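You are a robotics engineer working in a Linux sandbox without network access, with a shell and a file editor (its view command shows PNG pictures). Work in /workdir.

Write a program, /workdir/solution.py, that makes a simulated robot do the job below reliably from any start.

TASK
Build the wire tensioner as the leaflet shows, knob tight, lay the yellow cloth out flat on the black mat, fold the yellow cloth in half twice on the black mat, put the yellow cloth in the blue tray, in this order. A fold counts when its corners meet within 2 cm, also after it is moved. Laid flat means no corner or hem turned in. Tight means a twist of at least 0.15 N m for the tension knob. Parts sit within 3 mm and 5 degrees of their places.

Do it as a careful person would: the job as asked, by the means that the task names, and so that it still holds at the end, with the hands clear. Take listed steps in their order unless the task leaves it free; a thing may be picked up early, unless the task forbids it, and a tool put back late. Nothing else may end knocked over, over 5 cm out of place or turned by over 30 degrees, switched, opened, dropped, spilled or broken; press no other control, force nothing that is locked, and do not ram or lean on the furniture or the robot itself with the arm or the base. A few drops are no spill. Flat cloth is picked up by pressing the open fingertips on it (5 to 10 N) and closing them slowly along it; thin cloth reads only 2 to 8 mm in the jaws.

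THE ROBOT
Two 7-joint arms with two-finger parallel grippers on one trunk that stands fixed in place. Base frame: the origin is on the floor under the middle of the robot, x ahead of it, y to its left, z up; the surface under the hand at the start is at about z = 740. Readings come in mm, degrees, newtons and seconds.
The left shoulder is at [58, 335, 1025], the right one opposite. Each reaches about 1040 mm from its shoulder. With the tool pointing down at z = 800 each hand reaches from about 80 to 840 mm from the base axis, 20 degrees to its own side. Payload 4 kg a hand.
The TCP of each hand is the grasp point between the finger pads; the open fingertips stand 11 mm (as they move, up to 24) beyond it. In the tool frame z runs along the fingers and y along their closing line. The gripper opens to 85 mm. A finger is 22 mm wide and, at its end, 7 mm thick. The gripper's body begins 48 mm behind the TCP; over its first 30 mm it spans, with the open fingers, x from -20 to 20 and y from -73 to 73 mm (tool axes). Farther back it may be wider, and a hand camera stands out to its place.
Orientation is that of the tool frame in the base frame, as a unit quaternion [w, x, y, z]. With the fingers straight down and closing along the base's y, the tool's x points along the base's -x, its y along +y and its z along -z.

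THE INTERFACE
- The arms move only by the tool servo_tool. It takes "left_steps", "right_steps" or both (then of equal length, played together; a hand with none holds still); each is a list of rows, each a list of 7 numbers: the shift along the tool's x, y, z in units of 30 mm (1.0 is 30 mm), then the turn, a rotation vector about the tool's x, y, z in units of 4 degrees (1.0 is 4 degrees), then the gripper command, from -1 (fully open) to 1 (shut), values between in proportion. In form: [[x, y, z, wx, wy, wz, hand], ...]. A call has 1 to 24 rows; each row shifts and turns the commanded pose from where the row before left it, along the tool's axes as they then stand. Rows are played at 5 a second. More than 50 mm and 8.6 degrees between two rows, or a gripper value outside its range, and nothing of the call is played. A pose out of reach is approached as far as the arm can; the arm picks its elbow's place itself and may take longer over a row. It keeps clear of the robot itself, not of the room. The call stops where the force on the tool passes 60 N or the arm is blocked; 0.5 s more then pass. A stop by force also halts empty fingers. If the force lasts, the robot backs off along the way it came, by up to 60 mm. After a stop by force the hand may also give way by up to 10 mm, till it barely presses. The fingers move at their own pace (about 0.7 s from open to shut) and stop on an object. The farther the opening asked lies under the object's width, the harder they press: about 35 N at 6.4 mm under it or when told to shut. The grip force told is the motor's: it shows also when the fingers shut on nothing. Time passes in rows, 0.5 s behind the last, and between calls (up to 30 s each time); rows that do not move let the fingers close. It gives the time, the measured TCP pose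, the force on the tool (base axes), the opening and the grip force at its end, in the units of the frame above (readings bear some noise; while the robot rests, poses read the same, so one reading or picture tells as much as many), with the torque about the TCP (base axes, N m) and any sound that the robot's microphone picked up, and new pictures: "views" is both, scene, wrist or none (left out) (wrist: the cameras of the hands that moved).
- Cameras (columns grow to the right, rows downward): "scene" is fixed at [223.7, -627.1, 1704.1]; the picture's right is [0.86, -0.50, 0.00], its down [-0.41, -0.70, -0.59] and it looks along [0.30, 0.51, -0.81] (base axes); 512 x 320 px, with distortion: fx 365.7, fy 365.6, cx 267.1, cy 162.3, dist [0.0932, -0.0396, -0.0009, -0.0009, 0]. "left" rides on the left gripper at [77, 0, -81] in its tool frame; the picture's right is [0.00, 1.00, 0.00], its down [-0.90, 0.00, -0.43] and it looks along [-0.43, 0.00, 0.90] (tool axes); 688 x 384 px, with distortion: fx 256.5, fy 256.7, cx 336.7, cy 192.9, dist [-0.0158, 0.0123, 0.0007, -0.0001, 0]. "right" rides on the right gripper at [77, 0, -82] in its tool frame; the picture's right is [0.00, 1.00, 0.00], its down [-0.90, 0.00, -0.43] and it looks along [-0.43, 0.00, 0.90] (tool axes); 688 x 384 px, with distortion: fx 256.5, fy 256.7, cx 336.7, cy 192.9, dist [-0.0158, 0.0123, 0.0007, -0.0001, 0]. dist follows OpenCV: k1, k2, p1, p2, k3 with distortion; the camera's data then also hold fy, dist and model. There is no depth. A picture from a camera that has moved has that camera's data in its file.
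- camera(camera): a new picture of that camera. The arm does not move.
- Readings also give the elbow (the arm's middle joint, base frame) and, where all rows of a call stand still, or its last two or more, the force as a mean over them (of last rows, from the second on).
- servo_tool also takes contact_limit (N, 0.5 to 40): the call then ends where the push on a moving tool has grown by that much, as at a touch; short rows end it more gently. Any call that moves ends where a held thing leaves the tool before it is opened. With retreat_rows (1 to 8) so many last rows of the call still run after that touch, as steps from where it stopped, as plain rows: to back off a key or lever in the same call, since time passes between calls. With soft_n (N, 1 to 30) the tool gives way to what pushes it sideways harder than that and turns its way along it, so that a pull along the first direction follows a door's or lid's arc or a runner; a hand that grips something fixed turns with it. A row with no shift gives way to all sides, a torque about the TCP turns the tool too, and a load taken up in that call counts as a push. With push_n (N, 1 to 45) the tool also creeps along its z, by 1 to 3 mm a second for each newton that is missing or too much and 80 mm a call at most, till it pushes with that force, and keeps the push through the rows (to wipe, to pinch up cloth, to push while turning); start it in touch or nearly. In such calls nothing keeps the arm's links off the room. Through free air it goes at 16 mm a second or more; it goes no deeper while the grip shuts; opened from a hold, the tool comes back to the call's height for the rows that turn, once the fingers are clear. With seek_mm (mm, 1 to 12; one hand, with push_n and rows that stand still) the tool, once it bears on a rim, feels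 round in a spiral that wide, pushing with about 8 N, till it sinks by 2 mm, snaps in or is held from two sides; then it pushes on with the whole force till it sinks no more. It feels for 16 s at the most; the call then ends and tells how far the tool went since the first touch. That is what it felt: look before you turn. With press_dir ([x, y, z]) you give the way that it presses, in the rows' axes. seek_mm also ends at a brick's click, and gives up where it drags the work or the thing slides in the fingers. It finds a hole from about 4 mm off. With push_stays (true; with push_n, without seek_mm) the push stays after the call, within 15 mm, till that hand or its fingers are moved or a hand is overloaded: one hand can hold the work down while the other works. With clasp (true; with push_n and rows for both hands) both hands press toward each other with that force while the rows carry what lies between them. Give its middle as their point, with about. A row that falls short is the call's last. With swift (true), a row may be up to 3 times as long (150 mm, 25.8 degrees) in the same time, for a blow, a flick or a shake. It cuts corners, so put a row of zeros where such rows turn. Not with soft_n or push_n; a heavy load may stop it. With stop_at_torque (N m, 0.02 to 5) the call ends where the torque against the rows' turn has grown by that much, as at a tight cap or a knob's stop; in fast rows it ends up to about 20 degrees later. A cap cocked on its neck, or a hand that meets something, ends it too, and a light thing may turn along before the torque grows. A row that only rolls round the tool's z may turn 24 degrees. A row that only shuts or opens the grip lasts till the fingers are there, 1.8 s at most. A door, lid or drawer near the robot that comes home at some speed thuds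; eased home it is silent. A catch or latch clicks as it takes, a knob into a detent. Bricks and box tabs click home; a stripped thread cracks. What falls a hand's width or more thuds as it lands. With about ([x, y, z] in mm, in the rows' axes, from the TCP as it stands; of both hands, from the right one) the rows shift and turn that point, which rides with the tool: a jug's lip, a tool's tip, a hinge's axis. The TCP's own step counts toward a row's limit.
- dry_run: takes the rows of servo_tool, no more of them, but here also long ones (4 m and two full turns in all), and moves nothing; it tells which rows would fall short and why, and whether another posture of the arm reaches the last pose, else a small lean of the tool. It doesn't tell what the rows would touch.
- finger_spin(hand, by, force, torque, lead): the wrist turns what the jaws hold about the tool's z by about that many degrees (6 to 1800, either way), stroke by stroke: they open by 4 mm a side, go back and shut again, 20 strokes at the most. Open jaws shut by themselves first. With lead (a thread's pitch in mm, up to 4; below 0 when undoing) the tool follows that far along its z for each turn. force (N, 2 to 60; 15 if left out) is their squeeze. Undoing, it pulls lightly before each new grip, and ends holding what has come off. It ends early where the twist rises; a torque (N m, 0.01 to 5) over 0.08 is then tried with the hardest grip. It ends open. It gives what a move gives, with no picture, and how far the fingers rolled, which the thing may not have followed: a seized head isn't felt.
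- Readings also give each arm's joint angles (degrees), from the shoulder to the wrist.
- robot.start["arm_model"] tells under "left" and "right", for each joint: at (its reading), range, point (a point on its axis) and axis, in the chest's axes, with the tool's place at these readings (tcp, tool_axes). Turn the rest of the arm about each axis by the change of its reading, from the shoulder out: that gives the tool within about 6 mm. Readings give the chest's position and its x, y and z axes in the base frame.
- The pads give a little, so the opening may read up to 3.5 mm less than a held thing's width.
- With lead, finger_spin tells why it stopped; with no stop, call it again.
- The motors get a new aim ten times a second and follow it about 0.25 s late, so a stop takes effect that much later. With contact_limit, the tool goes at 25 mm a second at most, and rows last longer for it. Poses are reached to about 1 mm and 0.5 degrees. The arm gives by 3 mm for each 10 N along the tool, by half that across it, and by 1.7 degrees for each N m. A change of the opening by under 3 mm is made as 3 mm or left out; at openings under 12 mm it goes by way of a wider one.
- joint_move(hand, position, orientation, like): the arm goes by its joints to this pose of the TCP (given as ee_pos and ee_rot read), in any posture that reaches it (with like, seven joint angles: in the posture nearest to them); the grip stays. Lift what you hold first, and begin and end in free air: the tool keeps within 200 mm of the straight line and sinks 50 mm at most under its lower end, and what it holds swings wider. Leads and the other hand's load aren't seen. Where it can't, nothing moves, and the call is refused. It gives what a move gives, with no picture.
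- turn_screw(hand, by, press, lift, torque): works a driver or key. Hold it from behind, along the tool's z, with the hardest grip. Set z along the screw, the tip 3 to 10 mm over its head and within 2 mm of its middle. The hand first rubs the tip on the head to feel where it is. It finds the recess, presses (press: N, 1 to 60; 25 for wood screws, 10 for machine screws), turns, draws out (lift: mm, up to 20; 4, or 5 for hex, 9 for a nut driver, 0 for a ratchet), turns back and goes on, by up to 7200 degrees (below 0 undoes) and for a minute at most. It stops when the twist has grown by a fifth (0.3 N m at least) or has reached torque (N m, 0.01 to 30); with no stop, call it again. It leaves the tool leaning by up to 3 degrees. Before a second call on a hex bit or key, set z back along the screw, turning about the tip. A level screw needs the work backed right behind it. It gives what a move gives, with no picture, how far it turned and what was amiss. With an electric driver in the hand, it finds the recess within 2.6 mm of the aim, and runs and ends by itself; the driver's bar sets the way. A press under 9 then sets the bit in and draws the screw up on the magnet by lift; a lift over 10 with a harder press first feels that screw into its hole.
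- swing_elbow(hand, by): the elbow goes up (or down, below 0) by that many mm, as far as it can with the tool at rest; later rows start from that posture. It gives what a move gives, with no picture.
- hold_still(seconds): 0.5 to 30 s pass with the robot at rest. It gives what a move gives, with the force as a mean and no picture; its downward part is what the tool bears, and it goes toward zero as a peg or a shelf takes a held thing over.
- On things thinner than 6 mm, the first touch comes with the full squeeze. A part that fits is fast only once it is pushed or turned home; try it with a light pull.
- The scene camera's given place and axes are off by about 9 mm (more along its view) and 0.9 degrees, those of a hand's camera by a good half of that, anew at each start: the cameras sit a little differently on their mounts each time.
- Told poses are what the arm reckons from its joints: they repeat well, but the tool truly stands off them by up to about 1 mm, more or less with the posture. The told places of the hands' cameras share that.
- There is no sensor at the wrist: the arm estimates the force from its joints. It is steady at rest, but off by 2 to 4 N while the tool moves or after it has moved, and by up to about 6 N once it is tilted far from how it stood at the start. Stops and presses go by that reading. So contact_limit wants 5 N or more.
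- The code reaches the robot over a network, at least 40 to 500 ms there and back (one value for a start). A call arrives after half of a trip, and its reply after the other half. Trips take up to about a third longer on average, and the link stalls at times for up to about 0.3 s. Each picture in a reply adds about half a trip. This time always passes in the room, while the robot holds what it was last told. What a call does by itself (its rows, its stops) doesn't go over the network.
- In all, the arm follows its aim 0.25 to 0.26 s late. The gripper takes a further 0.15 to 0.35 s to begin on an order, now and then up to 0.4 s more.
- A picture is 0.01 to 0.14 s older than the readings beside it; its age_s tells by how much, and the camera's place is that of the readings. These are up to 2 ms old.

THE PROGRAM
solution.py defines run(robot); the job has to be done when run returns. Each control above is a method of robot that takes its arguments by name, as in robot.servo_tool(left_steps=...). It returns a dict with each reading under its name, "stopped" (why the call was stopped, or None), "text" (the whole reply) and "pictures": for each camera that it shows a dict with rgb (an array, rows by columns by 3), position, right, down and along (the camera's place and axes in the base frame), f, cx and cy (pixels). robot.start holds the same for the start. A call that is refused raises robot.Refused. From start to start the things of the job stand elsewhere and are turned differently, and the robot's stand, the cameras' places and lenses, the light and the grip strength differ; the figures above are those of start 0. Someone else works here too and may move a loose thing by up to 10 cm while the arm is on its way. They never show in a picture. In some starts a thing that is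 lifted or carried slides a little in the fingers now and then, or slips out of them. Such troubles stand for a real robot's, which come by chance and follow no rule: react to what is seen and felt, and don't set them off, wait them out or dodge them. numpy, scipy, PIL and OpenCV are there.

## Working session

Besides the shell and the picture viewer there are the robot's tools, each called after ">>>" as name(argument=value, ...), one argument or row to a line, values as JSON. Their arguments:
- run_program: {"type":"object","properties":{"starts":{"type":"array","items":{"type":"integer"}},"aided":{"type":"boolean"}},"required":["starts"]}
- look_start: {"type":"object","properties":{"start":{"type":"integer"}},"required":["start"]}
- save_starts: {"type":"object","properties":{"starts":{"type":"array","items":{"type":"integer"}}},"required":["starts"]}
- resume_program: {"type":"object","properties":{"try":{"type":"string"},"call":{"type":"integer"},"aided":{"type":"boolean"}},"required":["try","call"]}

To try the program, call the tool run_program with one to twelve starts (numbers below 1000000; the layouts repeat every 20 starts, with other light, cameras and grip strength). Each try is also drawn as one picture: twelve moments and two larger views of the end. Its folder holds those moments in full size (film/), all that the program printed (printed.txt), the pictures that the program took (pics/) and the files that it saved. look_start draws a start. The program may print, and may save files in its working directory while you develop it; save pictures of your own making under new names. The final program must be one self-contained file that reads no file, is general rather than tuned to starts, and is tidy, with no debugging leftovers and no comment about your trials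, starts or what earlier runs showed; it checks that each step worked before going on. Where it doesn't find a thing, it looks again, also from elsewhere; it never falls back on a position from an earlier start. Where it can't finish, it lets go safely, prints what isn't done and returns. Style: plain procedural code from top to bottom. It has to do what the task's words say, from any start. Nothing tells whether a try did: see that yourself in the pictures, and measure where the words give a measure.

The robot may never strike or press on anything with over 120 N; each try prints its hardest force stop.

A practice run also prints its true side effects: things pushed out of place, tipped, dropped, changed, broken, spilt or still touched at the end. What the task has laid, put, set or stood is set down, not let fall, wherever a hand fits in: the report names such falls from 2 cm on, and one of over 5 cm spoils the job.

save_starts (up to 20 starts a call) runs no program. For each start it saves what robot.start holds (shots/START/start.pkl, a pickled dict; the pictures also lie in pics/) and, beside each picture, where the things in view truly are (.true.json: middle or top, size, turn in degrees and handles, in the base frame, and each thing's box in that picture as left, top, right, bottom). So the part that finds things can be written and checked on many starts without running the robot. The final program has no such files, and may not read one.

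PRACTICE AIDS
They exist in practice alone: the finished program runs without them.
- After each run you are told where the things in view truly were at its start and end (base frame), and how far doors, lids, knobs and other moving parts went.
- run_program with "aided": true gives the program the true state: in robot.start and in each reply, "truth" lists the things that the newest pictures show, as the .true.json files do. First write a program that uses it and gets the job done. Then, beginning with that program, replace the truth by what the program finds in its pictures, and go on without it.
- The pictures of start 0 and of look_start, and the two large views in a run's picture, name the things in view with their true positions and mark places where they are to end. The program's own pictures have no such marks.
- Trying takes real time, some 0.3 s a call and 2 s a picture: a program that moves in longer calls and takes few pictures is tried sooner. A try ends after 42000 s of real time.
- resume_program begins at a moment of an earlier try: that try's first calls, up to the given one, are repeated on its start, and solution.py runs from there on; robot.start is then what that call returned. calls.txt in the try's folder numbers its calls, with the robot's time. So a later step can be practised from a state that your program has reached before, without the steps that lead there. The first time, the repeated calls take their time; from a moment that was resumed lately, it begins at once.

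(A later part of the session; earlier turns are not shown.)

View /workdir/tmp/m.png

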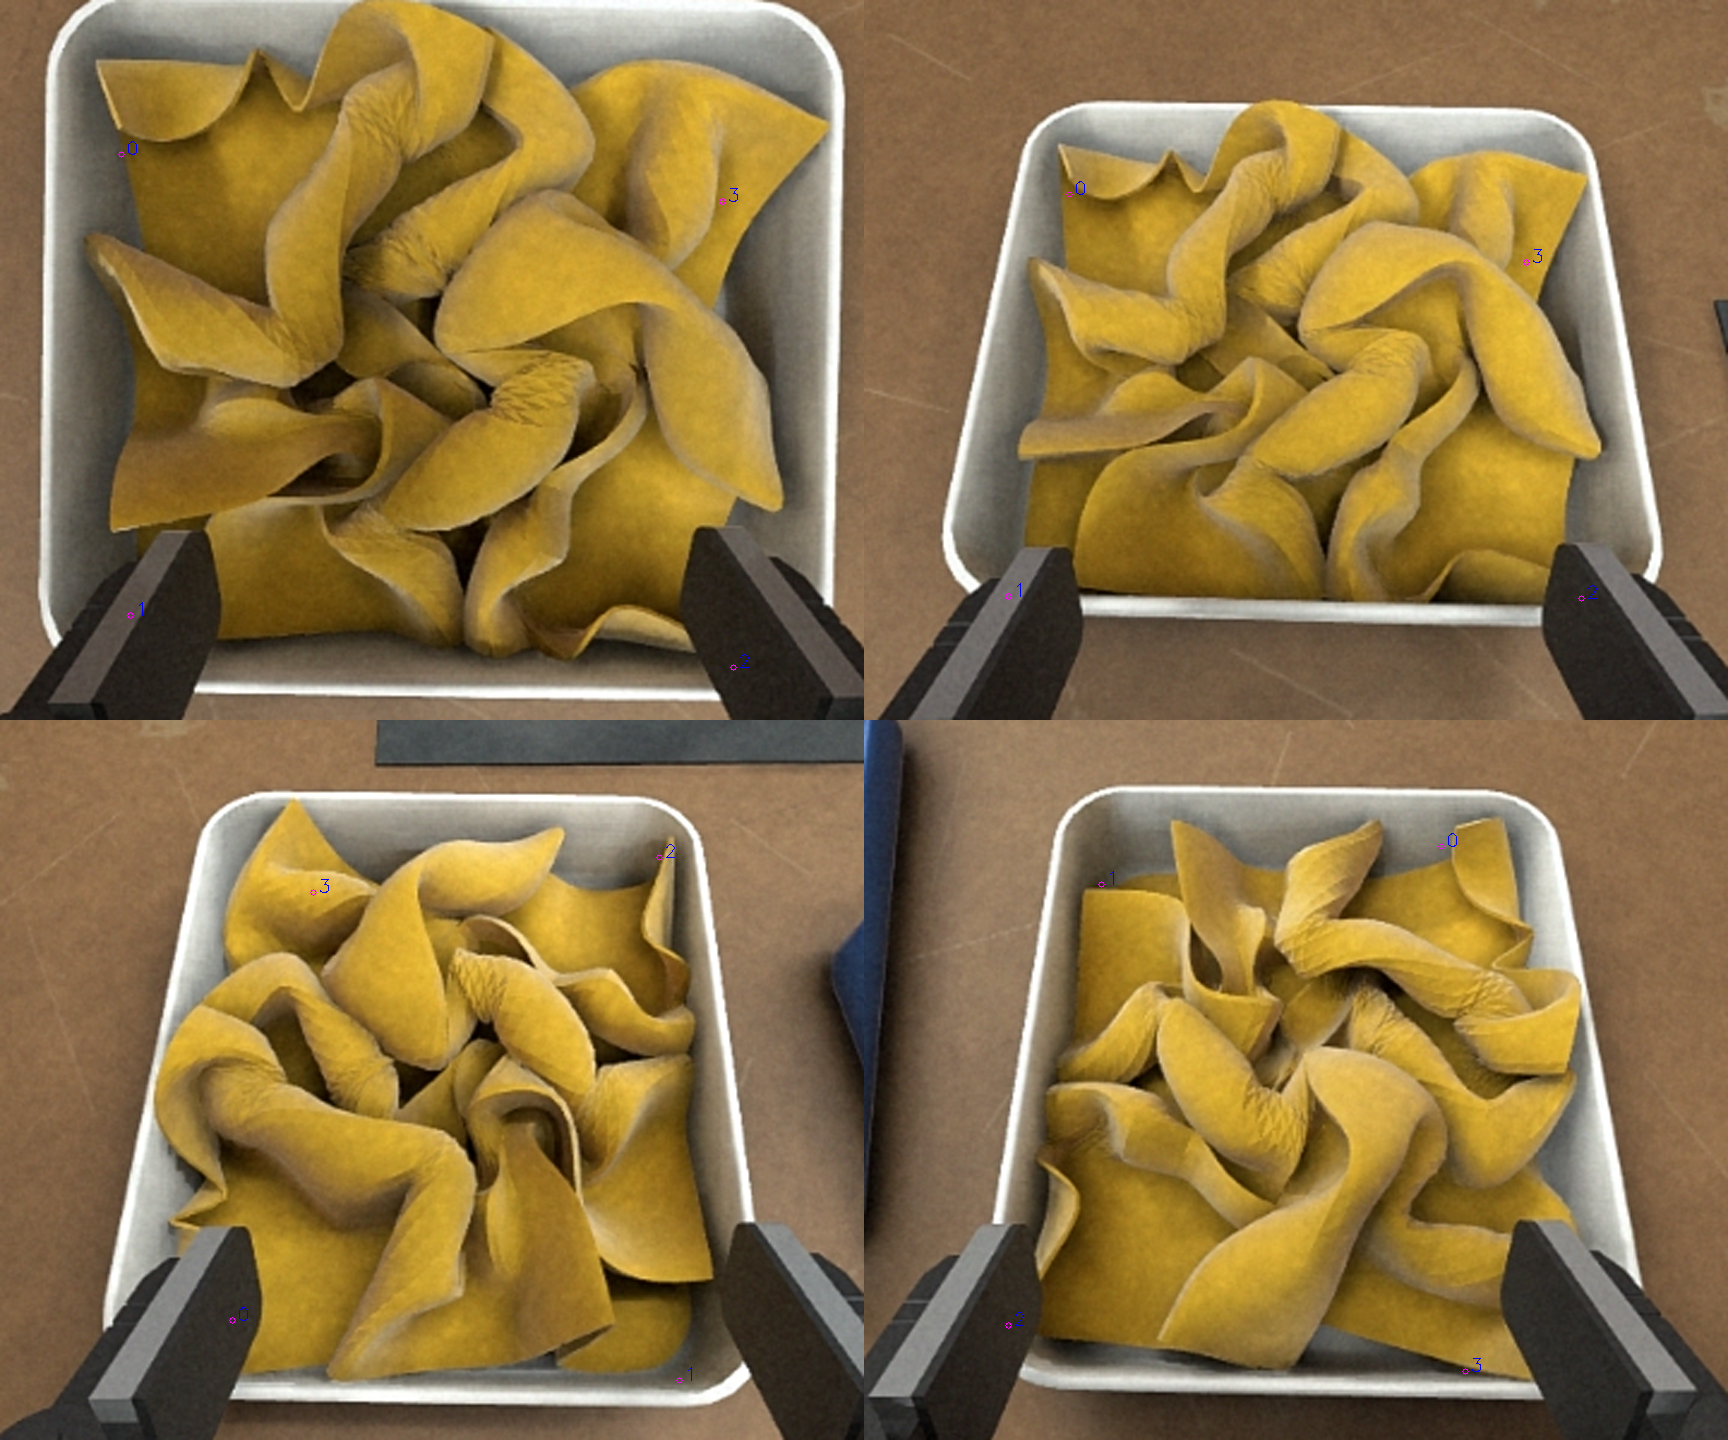

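```bash
cd /workdir/dev; cat p4_tensioner.py
```

```text
# ---------------------------------------------------------------- building the tensioner

def over_stud():
    """The TCP height at which a held part clears the stud."""
    return world["table"] + STUD_HEIGHT + 42


def remember(picture, centre, half):
    """Update the lists of loose parts and the foot's place from a picture."""
    seen = parts_in(picture, centre, half)
    world["foot"] = foot_in(picture, centre, half) or world["foot"]
    if world["foot"]:
        seen = [part for part in seen if distance(part["top"], world["foot"]["middle"]) > 30]
    world["parts"] = distinct(seen + world["parts"])
    return seen


def search_table(wide):
    """Look over the table beside the mat for the foot and the loose parts; if wide, over the mat and farther out too."""
    spots = [(-90, -250), (90, -250), (90, -430), (-90, -430)]
    if wide:
        spots = [(0, 100), (0, -80)] + spots[:3] + [(60, -580), (-120, -580)] + spots[3:]
    world["parts"], tall = [], []
    arm["right"]["grip"] = -1.0
    for spot in spots:
        xy = world["mat"]["middle"] + spot
        travel("right", viewing_pose(xy, world["table"] + 330, -90, 15), over_stud() + 60, step=48, within=15)
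        picture = shoot("right")
        remember(picture, xy + (0, -60), 300)
        rgb, valid, origin = top_view(picture, xy + (200, 0), 240, world["table"], 4.0)
        pale = valid & is_paper(rgb) & (rgb[..., 0] > rgb[..., 2])
        tall.append(origin + 4.0 * np.argwhere(opened(closed(pale, 3), 9))[::5])
    tall = np.vstack(tall)
    world["leaflet"] = tall[tall[:, 0] > world["mat"]["middle"][0] + 100]
    log("search", [(p["kind"], p["top"][:2].round().tolist(), round(p["score"], 2)) for p in world["parts"]], world["foot"], len(world["leaflet"]))


def room_for_hand(xy, yaw, gap, low_things, tall_things):
    """The least distance from the fingers to low things, and from the hand's body and camera to tall ones."""
    room = 40.0
    shapes = [(low_things, (0, 0), (11, gap / 2 + 9)), (tall_things, (0, 0), (22, gap / 2 + 38)),
              (tall_things, (0, 0), (42, 42)), (tall_things, (-65, 0), (35, 25))]
    for things, middle, half_sides in shapes:
        for points, radius in things:
            if len(points):
                offsets = np.atleast_2d(points)[:, :2] - xy[:2]
                local = np.column_stack([offsets @ heading(yaw), offsets @ heading(yaw + 90)]) - middle
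                beyond = np.abs(local) - half_sides
                outside = np.linalg.norm(np.maximum(beyond, 0), axis=1) + np.minimum(beyond.max(1), 0)
                room = min(room, outside.min() - radius)
    return room


def plate_points():
    foot = world["foot"]
    along, across = heading(foot["yaw"]), heading(foot["yaw"] + 90)
    return [foot["middle"] + a * along + b * across for a in np.linspace(-50, 50, 7) for b in np.linspace(-40, 40, 6)]


def foot_obstacles():
    """The foot's plate, and its stud and the two places where its eyelet may stand."""
    middle, along = world["foot"]["middle"], heading(world["foot"]["yaw"])
    return [(plate_points(), 2)], [([middle], 8), ([middle + 42 * along, middle - 42 * along], 0)]


def picking_yaw(part, gap):
    """The yaw that leaves the most room round the hand at this part; of equally good ones, one that needs little turning."""
    low, tall = foot_obstacles()
    low += [([other["top"]], other["radius"]) for other in world["parts"] if distance(other["top"], part["top"]) > 15]
    tall.append((world["leaflet"], -25))
    target = stacking_yaw()
    return max(wrist_yaws("right", part["top"], 0.0, 10.0),
               key=lambda yaw: min(room_for_hand(part["top"], yaw, gap, low, tall), 18) - 0.02 * abs(yaw - target))


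def stacking_yaw():
    """A yaw that keeps the fingers off the foot's eyelet and the camera off the leaflet."""
    foot = world["foot"]
    options = [(yaw, off) for off in (-25, 0, 25) for yaw in wrist_yaws("right", foot["middle"], foot["yaw"] + off)]
    return max(options, key=lambda o: min(room_for_hand(foot["middle"], o[0], 55, [], [(world["leaflet"], -25)]), 25)
               - 0.05 * abs(o[0] + 80) - 0.15 * abs(o[1]))[0]


def inspect_part(part, gap):
    """Look at a part from straight above. Returns it as now seen, with the yaw to take it at, or None if it is gone."""
    for _ in range(3):
        yaw = picking_yaw(part, gap)
        travel("right", viewing_pose(part["top"][:2] - 10 * heading(yaw), over_stud() + 81, yaw), over_stud())
        world["parts"] = [other for other in world["parts"] if distance(other["top"], part["top"]) > 25]
        seen = [other for other in remember(shoot("right"), part["top"], 150) if other["kind"] == part["kind"]]
        if not seen:
            return None
        before, part = part, min(seen, key=lambda other: distance(other["top"], part["top"]))
        if distance(part["top"], before["top"]) < 15:
            return dict(part, yaw=yaw)
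    return None


def holding(kind):
    """Whether the right hand presses on something as wide as this part."""
    shape = PARTS[kind]
    return -min(shape["squeeze"] - 1, 6) < arm["right"]["gap"] - 2 * shape["radius"] < 3 and arm["right"]["squeeze"] > 2


def rim_seen(picture, kind, top):
    """Whether the picture shows the rim of such a part round this point."""
    found, _, quality = fit_circle(picture, top, PARTS[kind]["radius"], 2.0, 0.0)
    log("rim", kind, found - top, quality)
    return quality > 0.52


def take_part(part, gap):
    """Grip a part low down by its rim and lift it. Returns where its top's middle lies in the tool frame, or None."""
    shape = PARTS[part["kind"]]
    floor = part["top"][2] - shape["height"]
    grasp = pose_at(part["top"], floor + 1.5 + tip_reach(2 * shape["radius"] - 2), part["yaw"])
    travel("right", pose_at(grasp, grasp[2] + shape["height"] + 6, grasp[3]), over_stud(), within=1.5)
    held = None
    if rim_seen(shoot("right"), part["kind"], part["top"]):
        lower("right", grasp, 5, 9)
        if arm["right"]["pose"][2] < grasp[2] + 2.5:
            set_jaws({"right": 2 * shape["radius"] - shape["squeeze"]})
            pose = arm["right"]["pose"]
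            log("gripped", part["kind"], arm["right"]["gap"], arm["right"]["squeeze"], pose - grasp, arm["right"]["force"])
            held = axes_of(pose).T @ (part["top"] - pose[:3]) * [1, 0, 1]
    if held is not None and holding(part["kind"]):
        go("right", at_height("right", grasp[2] + 12), step=12, within=8)
    else:
        set_jaws({"right": gap})
    go("right", at_height("right", over_stud()))
    return held if holding(part["kind"]) else None


def fetch(kind):
    """Find a part of this kind and pick it up. Returns where its top's middle lies in the tool frame."""
    gap = 2 * PARTS[kind]["radius"] + 16
    searches = 0
    for _ in range(10):
        known = [part for part in world["parts"] if part["kind"] == kind]
        if not known:
            if searches == 2:
                break
            search_table(wide=searches > 0)
            searches += 1
            continue
        arm["right"]["grip"] = grip_for(gap)
        part = inspect_part(known[0], gap)
        held = take_part(part, gap) if part else None
        if held is not None:
            world["parts"] = [other for other in world["parts"] if distance(other["top"], part["top"]) > 15]
            return held
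    raise Trouble("the %s could not be found and picked up" % kind)


def stud_in(picture):
    """Keep the stud's top and direction from a picture taken straight above it. Returns whether it was seen."""
    foot = world["foot"]
    under = [surface_under(point) for point in plate_points()]
    floor = np.mean([np.mean(under), np.max(under)])
    base, _, sure = fit_circle(picture, with_z(foot["middle"], floor + HUB_HEIGHT), HUB_RADIUS, 3.0, 0.0)
    base = base if sure > 0.5 else with_z(foot["middle"], base[2])
    fits = [fit_circle(picture, with_z(base[:2] + shift, floor + STUD_HEIGHT), STUD_RADIUS, 1.5, 0.5)
            for shift in [np.zeros(2), *(2.8 * heading(np.arange(0, 360, 60)).T)]]
    top, _, quality = max(fits, key=lambda fit: fit[2])
    log("stud", foot["middle"], base, sure, top, quality, np.ptp(under))
    world["stud"] = top
    world["axis"] = unit(top - base) if np.ptp(under) else np.array([0.0, 0.0, 1.0])
    return quality > 0.55


def locate_stud():
    """Look at the stud from straight above. Returns the picture."""
    for attempt in range(6):
        aim, yaw = world["foot"]["middle"], stacking_yaw()
        travel("right", viewing_pose(aim - (9 - 3 * attempt) * heading(yaw), over_stud() + 81, yaw), over_stud())
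        picture = shoot("right")
        foot = foot_in(picture, aim, 190)
        if foot is None:
            go("right", viewing_pose(aim - 40 * heading(yaw), world["table"] + 340, yaw, 10), within=15)
            world["foot"] = foot_in(shoot("right"), aim, 260) or world["foot"]
            continue
        world["foot"] = foot
        if distance(foot["middle"], aim) < 6 and stud_in(picture):
            return picture
    raise Trouble("the stud of the tensioner's foot was not found")


def foot_in_place(picture):
    """Whether what this picture shows of the foot's plate lies where the plate was last seen."""
    green, origin = green_in(picture, world["foot"]["middle"], 130)
    depths = within_rectangle(origin + np.argwhere(largest(green)), world["foot"])
    log("in place", len(depths), (depths < -3).sum())
    return len(depths) > 1500 and np.mean(depths < -4) < 0.02


def held_as_seen(picture, kind, held):
    """Where the held part's underside lies in the tool frame, by where this picture shows its rim and its hole."""
    shape, axes, tcp = PARTS[kind], axes_of(picture["pose"]), picture["pose"][:3]
    bevel = tcp + axes @ (held + [0, 0, 0.9])
    rgb, valid, origin = top_view(picture, bevel, 30, bevel[2], 0.5)
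    field = edge_field(rgb, np.ones_like(valid), 1.2)
    field /= np.abs(field) + 0.3
    score = ring_response(field, 2 * shape["radius"]) + ring_response(field, 2 * shape["hole"])
    shifts = (with_z(origin + 0.5 * np.moveaxis(np.indices(score.shape), 0, -1), bevel[2]) - bevel) @ axes
    score *= (np.abs(shifts[..., 0]) < 9) & (np.abs(shifts[..., 1]) < 2.5)
    shift = shifts[np.unravel_index(score.argmax(), score.shape)] * [1, 1, 0]
    log("in hand", held, shift, score.max(), arm["right"]["gap"])
    trust = 0.0 if score.max() < 0.7 else 0.5 if np.linalg.norm(shift) < 2 else 1.0
    return held + trust * shift + [0, 0, shape["height"]]


def pose_on_stud(point, depth, yaw):
    """The pose, with the tool along the stud, that puts a point of the tool frame this far down the stud's axis."""
    axis = world["axis"]
    pose = pose_at((0, 0), 0, yaw, lean_toward(-axis, np.degrees(np.arccos(min(axis[2], 1.0)))))
    pose[:3] = world["stud"] - depth * axis - axes_of(pose) @ point
    return pose


def depth_on_stud(point):
    pose = arm["right"]["pose"]
    return float((world["stud"] - pose[:3] - axes_of(pose) @ point) @ world["axis"])


def bring_over_stud(kind, held):
    """Hold the part just over the stud. Returns the middle of its underside in the tool frame, or None if it is lost."""
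    for _ in range(4):
        picture = locate_stud() if holding(kind) else None
        if not holding(kind):
            return None
        under, yaw = held_as_seen(picture, kind, held), picture["pose"][3]
        go("right", pose_on_stud(under, -14, yaw), pose_on_stud(under, -6, yaw), within=0.7)
        picture = shoot("right")
        if holding(kind) and foot_in_place(picture):
            under = (under + held_as_seen(picture, kind, held)) / 2
            go("right", pose_on_stud(under, -4, yaw), within=0.6)
            return under
    raise Trouble("the %s could not be brought over the stud" % kind)


def thread_on(kind, held, seat):
    """Slide the held part down the stud, whose top stands seat above the stack, till it rests there or the palm is near."""
    for _ in range(4):
        under = bring_over_stud(kind, held)
        if under is None:
            return
        yaw = arm["right"]["pose"][3]
        touched = lower("right", pose_on_stud(under, min(8, seat - 1.5), yaw), 2, 6)
        log("enter", touched, depth_on_stud(under), arm["right"]["force"])
        if touched and holding(kind) and depth_on_stud(under) < 3:
            before = arm["right"]["pose"].copy()
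            hold("right", 5, push_n=8, seek_mm=4)
            log("seek", depth_on_stud(under), axes_of(before).T @ (arm["right"]["pose"] - before)[:3])
            under[:2] = (axes_of(arm["right"]["pose"]).T @ (world["stud"] - arm["right"]["pose"][:3]))[:2]
        if depth_on_stud(under) > 3 and holding(kind):
            goal = min(seat + 1.5, PALM_ROOM + under[2])
            touched = lower("right", pose_on_stud(under, goal, yaw), 5, 14)
            log("down", touched, depth_on_stud(under), seat, arm["right"]["force"])
            if depth_on_stud(under) > goal - 8 or not holding(kind):
                return
        go("right", at_height("right", over_stud()))
    raise Trouble("the %s does not go down the stud" % kind)


def on_stack(kind, seat):
    """Let go, rise and see whether such a part now lies on the stack."""
    set_jaws({"right": 2 * PARTS[kind]["radius"] + 14})
    log("opened", arm["right"]["torque"][2])
    go("right", at_height("right", over_stud()))
    top = world["stud"] - (seat - PARTS[kind]["height"]) * world["axis"]
    for turn in (0, 180):
        yaw = wrist_yaws("right", top, arm["right"]["pose"][3] + turn, 360)[:1] or [arm["right"]["pose"][3]]
        go("right", pose_at(top, over_stud(), yaw[0]))
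        if rim_seen(shoot("right"), kind, top):
            return True
    return False


def stroke_left():
    """How far the right wrist can still turn clockwise."""
    return arm["right"]["pose"][3] - middle_yaw("right", arm["right"]["pose"]) + 125


def turn_knob(angle, step, **options):
    """Turn the held knob, pressing on it so that the foot stays put. Returns whether it met a twist, and how far it went."""
    before = arm["right"]["pose"][3]
    stopped = roll("right", angle, step, push_n=10, **options)
    world["knob turned"] += before - arm["right"]["pose"][3]
    log("stroke", bool(stopped), round(before - arm["right"]["pose"][3]), round(world["knob turned"]), arm["right"]["pose"][:3], arm["right"]["force"], arm["right"]["torque"][2])
    return bool(stopped), before - arm["right"]["pose"][3]


def stack_part(kind, seat):
    """Put a part of this kind on the stud, whose top stands seat above where the part comes to rest."""
    for _ in range(5):
        thread_on(kind, fetch(kind), seat)
        world["knob turned"] = 0.0
        if kind == KNOB and holding(kind):
            turn_knob(np.clip(stroke_left(), 24, 240), 12, stop_at_torque=0.45)
        if on_stack(kind, seat):
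            return
    raise Trouble("the %s is not on the stud" % kind)


def grip_knob(seat):
    """Take the knob afresh where it now stands on the stud, with the wrist wound back for a full stroke."""
    depth = min(THREAD_START + THREAD_PITCH * world["knob turned"] / 360, seat)
    under = np.array([0.0, 0.0, tip_reach(31) + 0.5])
    yaw = middle_yaw("right", world["stud"]) + 115
    set_jaws({"right": 2 * PARTS[KNOB]["radius"] + 14})
    if yaw - arm["right"]["pose"][3] > 10:
        roll("right", arm["right"]["pose"][3] - yaw, 23)
    pose = pose_on_stud(under, depth, yaw)
    go("right", pose_at(pose, arm["right"]["pose"][2], yaw, pose[4:]), within=1.5)
    lower("right", pose, 5, 9)
    set_jaws({"right": 0})
    log("knob", arm["right"]["pose"] - pose, arm["right"]["gap"], arm["right"]["force"], arm["right"]["torque"][2])
    if not holding(KNOB):
        raise Trouble("the knob could not be gripped on the stud")


def tighten_knob(seat):
    """Screw the knob down till the wrist feels it resist with well over the twist asked for."""
    full_travel = 360 * (seat - THREAD_START) / THREAD_PITCH
    grip_knob(seat)
    met = False
    for _ in range(60):
        near_seat = world["knob turned"] > full_travel - 360
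        if world["knob turned"] > full_travel + 720:
            break
        if stroke_left() < 55:
            grip_knob(seat)
        if not (met and near_seat):
            met = turn_knob(min(stroke_left() - 25, 240), 12, stop_at_torque=0.3 if near_seat else 0.45)[0]
            continue
        met, went = turn_knob(24, 3, stop_at_torque=0.3)
        if met and went < 12:
            turn_knob(18, 2)
            loaded = arm["right"]["torque"][2]
            set_jaws({"right": 2 * PARTS[KNOB]["radius"] + 14})
            log("twist", loaded - arm["right"]["torque"][2])
            if loaded - arm["right"]["torque"][2] > 0.25 and on_stack(KNOB, seat):
                log(DBG["truth"].get(KNOB), DBG["truth"].get("tensioner foot"))
                return
            grip_knob(seat)
    raise Trouble("the knob is not tight")


def build_tensioner():
    search_table(wide=False)
    if world["foot"] is None:
        search_table(wide=True)
    if world["foot"] is None:
        raise Trouble("the tensioner's foot was not found")
    seat = STUD_HEIGHT - HUB_HEIGHT
    for kind in LEAFLET_ORDER:
        stack_part(kind, seat)
        seat -= PARTS[kind]["height"]
    stack_part(KNOB, THREAD_START)
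    tighten_knob(seat)
    park("right")
```

```bash
cd /workdir/dev; cat p2_survey.py
```

```text
# ---------------------------------------------------------------- the mat and the cameras' mounts

def lab_of(rgb):
    return cv2.cvtColor(np.ascontiguousarray(rgb, np.float32) / 255, cv2.COLOR_RGB2Lab)


def blur(image, sigma):
    return cv2.GaussianBlur(np.asarray(image, np.float32), (0, 0), sigma)


def disc_kernel(radius):
    return cv2.getStructuringElement(cv2.MORPH_ELLIPSE, (2 * radius + 1, 2 * radius + 1))


def opened(mask, radius):
    return cv2.morphologyEx(mask.astype(np.uint8), cv2.MORPH_OPEN, disc_kernel(radius)) > 0


def closed(mask, radius):
    return cv2.morphologyEx(mask.astype(np.uint8), cv2.MORPH_CLOSE, disc_kernel(radius)) > 0


def largest(mask):
    labels, count = ndimage.label(mask)
    return labels == 1 + np.argmax(np.bincount(labels.ravel())[1:]) if count else mask


def rectangle_of(mask, origin, scale):
    """The smallest rectangle round a mask of a top view: middle, sides, and the bearing of its first side (within 45)."""
    middle, sides, angle = cv2.minAreaRect(np.argwhere(mask).astype(np.float32))
    turned = wrap(angle, 90)
    if abs(wrap(angle - turned, 180)) > 45:
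        sides = sides[::-1]
    return {"middle": origin + scale * np.array(middle), "sides": scale * (np.array(sides) + 1), "yaw": turned}


def within_rectangle(points, rectangle):
    """How deep the points lie inside a rectangle; below zero outside it."""
    offsets = np.asarray(points, float)[..., :2] - rectangle["middle"]
    along = np.stack([offsets @ heading(rectangle["yaw"]), offsets @ heading(rectangle["yaw"] + 90)], -1)
    return (rectangle["sides"] / 2 - np.abs(along)).min(-1)


def find_mat(pictures):
    """The big dark rectangle on the wooden top, or None."""
    votes = 0
    for picture in pictures:
        rgb, valid, origin = top_view(picture, (550, 0), 500, world["mat_z"], 2.0)
        rgb = blur(rgb, 1.0) + 4
        wooden = np.log(rgb[..., 0] / rgb[..., 2]) > 0.3
        greenish = np.log(rgb[..., 1] ** 2 / (rgb[..., 0] * rgb[..., 2])) > 0.3
        dark = ~wooden & ~greenish & (rgb.max(-1) < 1.6 * rgb.min(-1)) & (rgb.mean(-1) < 135)
        votes = votes + valid * np.where(dark, 1, -1)
    labels, count = ndimage.label(opened(votes > 0, 12))
    for label in range(1, count + 1):
        region = ndimage.binary_fill_holes(labels == label)
        mat = rectangle_of(region, origin, 2.0)
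        full = region.sum() * 4 / mat["sides"].prod()
        if full > 0.88 and 370 < mat["sides"].min() and mat["sides"].max() < 500 and mat["middle"][0] > 330:
            return mat
    return None


def matching_spots(pictures, mount):
    """Pixels at which two pictures show the same spot of the mat's mottling."""
    views = []
    for picture in pictures:
        arm[picture["hand"]]["mount"] = mount
        rgb, valid, origin = top_view(picture, world["mat"]["middle"], 200, world["mat_z"])
        grey = np.log(rgb.mean(-1) + 8)
        views.append((blur(grey, 1.5) - blur(grey, 6), valid))
    matches, size, reach = [], 24, 18
    for i, j in zip(*np.triu_indices(len(pictures), 1)):
        spots = []
        for row in range(size + reach, 400 - size - reach, 22):
            for column in range(size + reach, 400 - size - reach, 22):
                near = np.s_[row - size:row + size + 1, column - size:column + size + 1]
                wide = np.s_[row - size - reach:row + size + reach + 1, column - size - reach:column + size + reach + 1]
                if not (views[i][1][near].all() and views[j][1][near].all()) or views[i][0][near].std() > 0.08:
                    continue
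                fit = cv2.matchTemplate(views[j][0][wide], views[i][0][near], cv2.TM_CCOEFF_NORMED)
                a, b = np.unravel_index(fit.argmax(), fit.shape)
                if fit[a, b] > 0.7 and 0 < min(a, b) and max(a, b) < 2 * reach:
                    shift = np.array([a + vertex(fit[a - 1:a + 2, b]), b + vertex(fit[a, b - 1:b + 2])]) - reach
                    spots.append([origin + (row, column), origin + (row, column) + shift])
        if spots:
            spots = with_z(spots, world["mat_z"])
            matches.append((i, j, project(pictures[i], spots[:, 0]), project(pictures[j], spots[:, 1])))
    return matches


def vertex(three):
    """Where the parabola through three evenly spaced values peaks, from the middle one."""
    bend = three[0] - 2 * three[1] + three[2]
    return 0.5 * (three[0] - three[2]) / bend if bend < 0 else 0.0


def fit_mount(pictures):
    """The camera's shift and turn on its mount that make all the pictures of the mat agree; and how well they do."""
    mount, spread = np.zeros(6), np.inf
    for _ in range(2):
        matches = matching_spots(pictures, mount)
        if sum(len(match[2]) for match in matches) < 30:
            return np.zeros(6), np.inf

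        def errors(guess):
            apart = [on_level(pictures[i], a, world["mat_z"], guess) - on_level(pictures[j], b, world["mat_z"], guess)
                     for i, j, a, b in matches]
            return np.concatenate([np.vstack(apart)[:, :2].ravel(), guess * [0.05, 0.05, 0.05, 0.5, 0.5, 0.5]])

        fit = least_squares(errors, mount, loss="soft_l1", f_scale=0.5)
        mount, spread = fit.x, float(np.median(np.abs(fit.fun)))
    return mount, spread


def look_for_mat(hand):
    """Look down from high up, from one place after another, till the whole mat is seen."""
    pictures = []
    for x, y in ((520, -90), (520, 130), (400, -160), (620, 60)):
        go(hand, viewing_pose((x, y), 1200, 90 * SIDE[hand], 15), step=48, within=15)
        pictures.append(shoot(hand))
        world["mat"] = find_mat(pictures) if len(pictures) > 1 else None
        if world["mat"]:
            return pictures
    raise Trouble("the black mat was not found")


def calibrate(hand):
    """Find how the hand's camera sits on its mount, from several views of the bare mat."""
    pictures = []
    for shift in (20, 60):
        for x, height, yaw in ((-85, 165, 90), (85, 165, 90), (0, 95, 90), (0, 95, 15), (0, 165, 105), (0, 130, 195)):
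            go(hand, pose_at(world["mat"]["middle"] + (x, shift), world["table"] + height, yaw * SIDE[hand]))
            pictures.append(shoot(hand))
        arm[hand]["mount"], spread = fit_mount(pictures)
        log("mount", hand, arm[hand]["mount"].round(2).tolist(), spread)
        if spread < 0.6:
            return
    raise Trouble("the %s hand's camera could not be checked against the mat" % hand)


def survey():
    """Find the mat and its height, and calibrate both hand cameras on it."""
    for hand in HANDS:
        reset_posture(hand)
    pictures = look_for_mat("left")
    world["mat_z"] = feel_surface("left", world["mat"]["middle"]) + 0.3
    world["table"] = world["mat_z"] - 2
    arm["left"]["grip"] = -1.0
    calibrate("left")
    world["mat"] = find_mat(pictures) or world["mat"]
    park("left")
    calibrate("right")
    log("mat", world["mat"], world["mat_z"])
```

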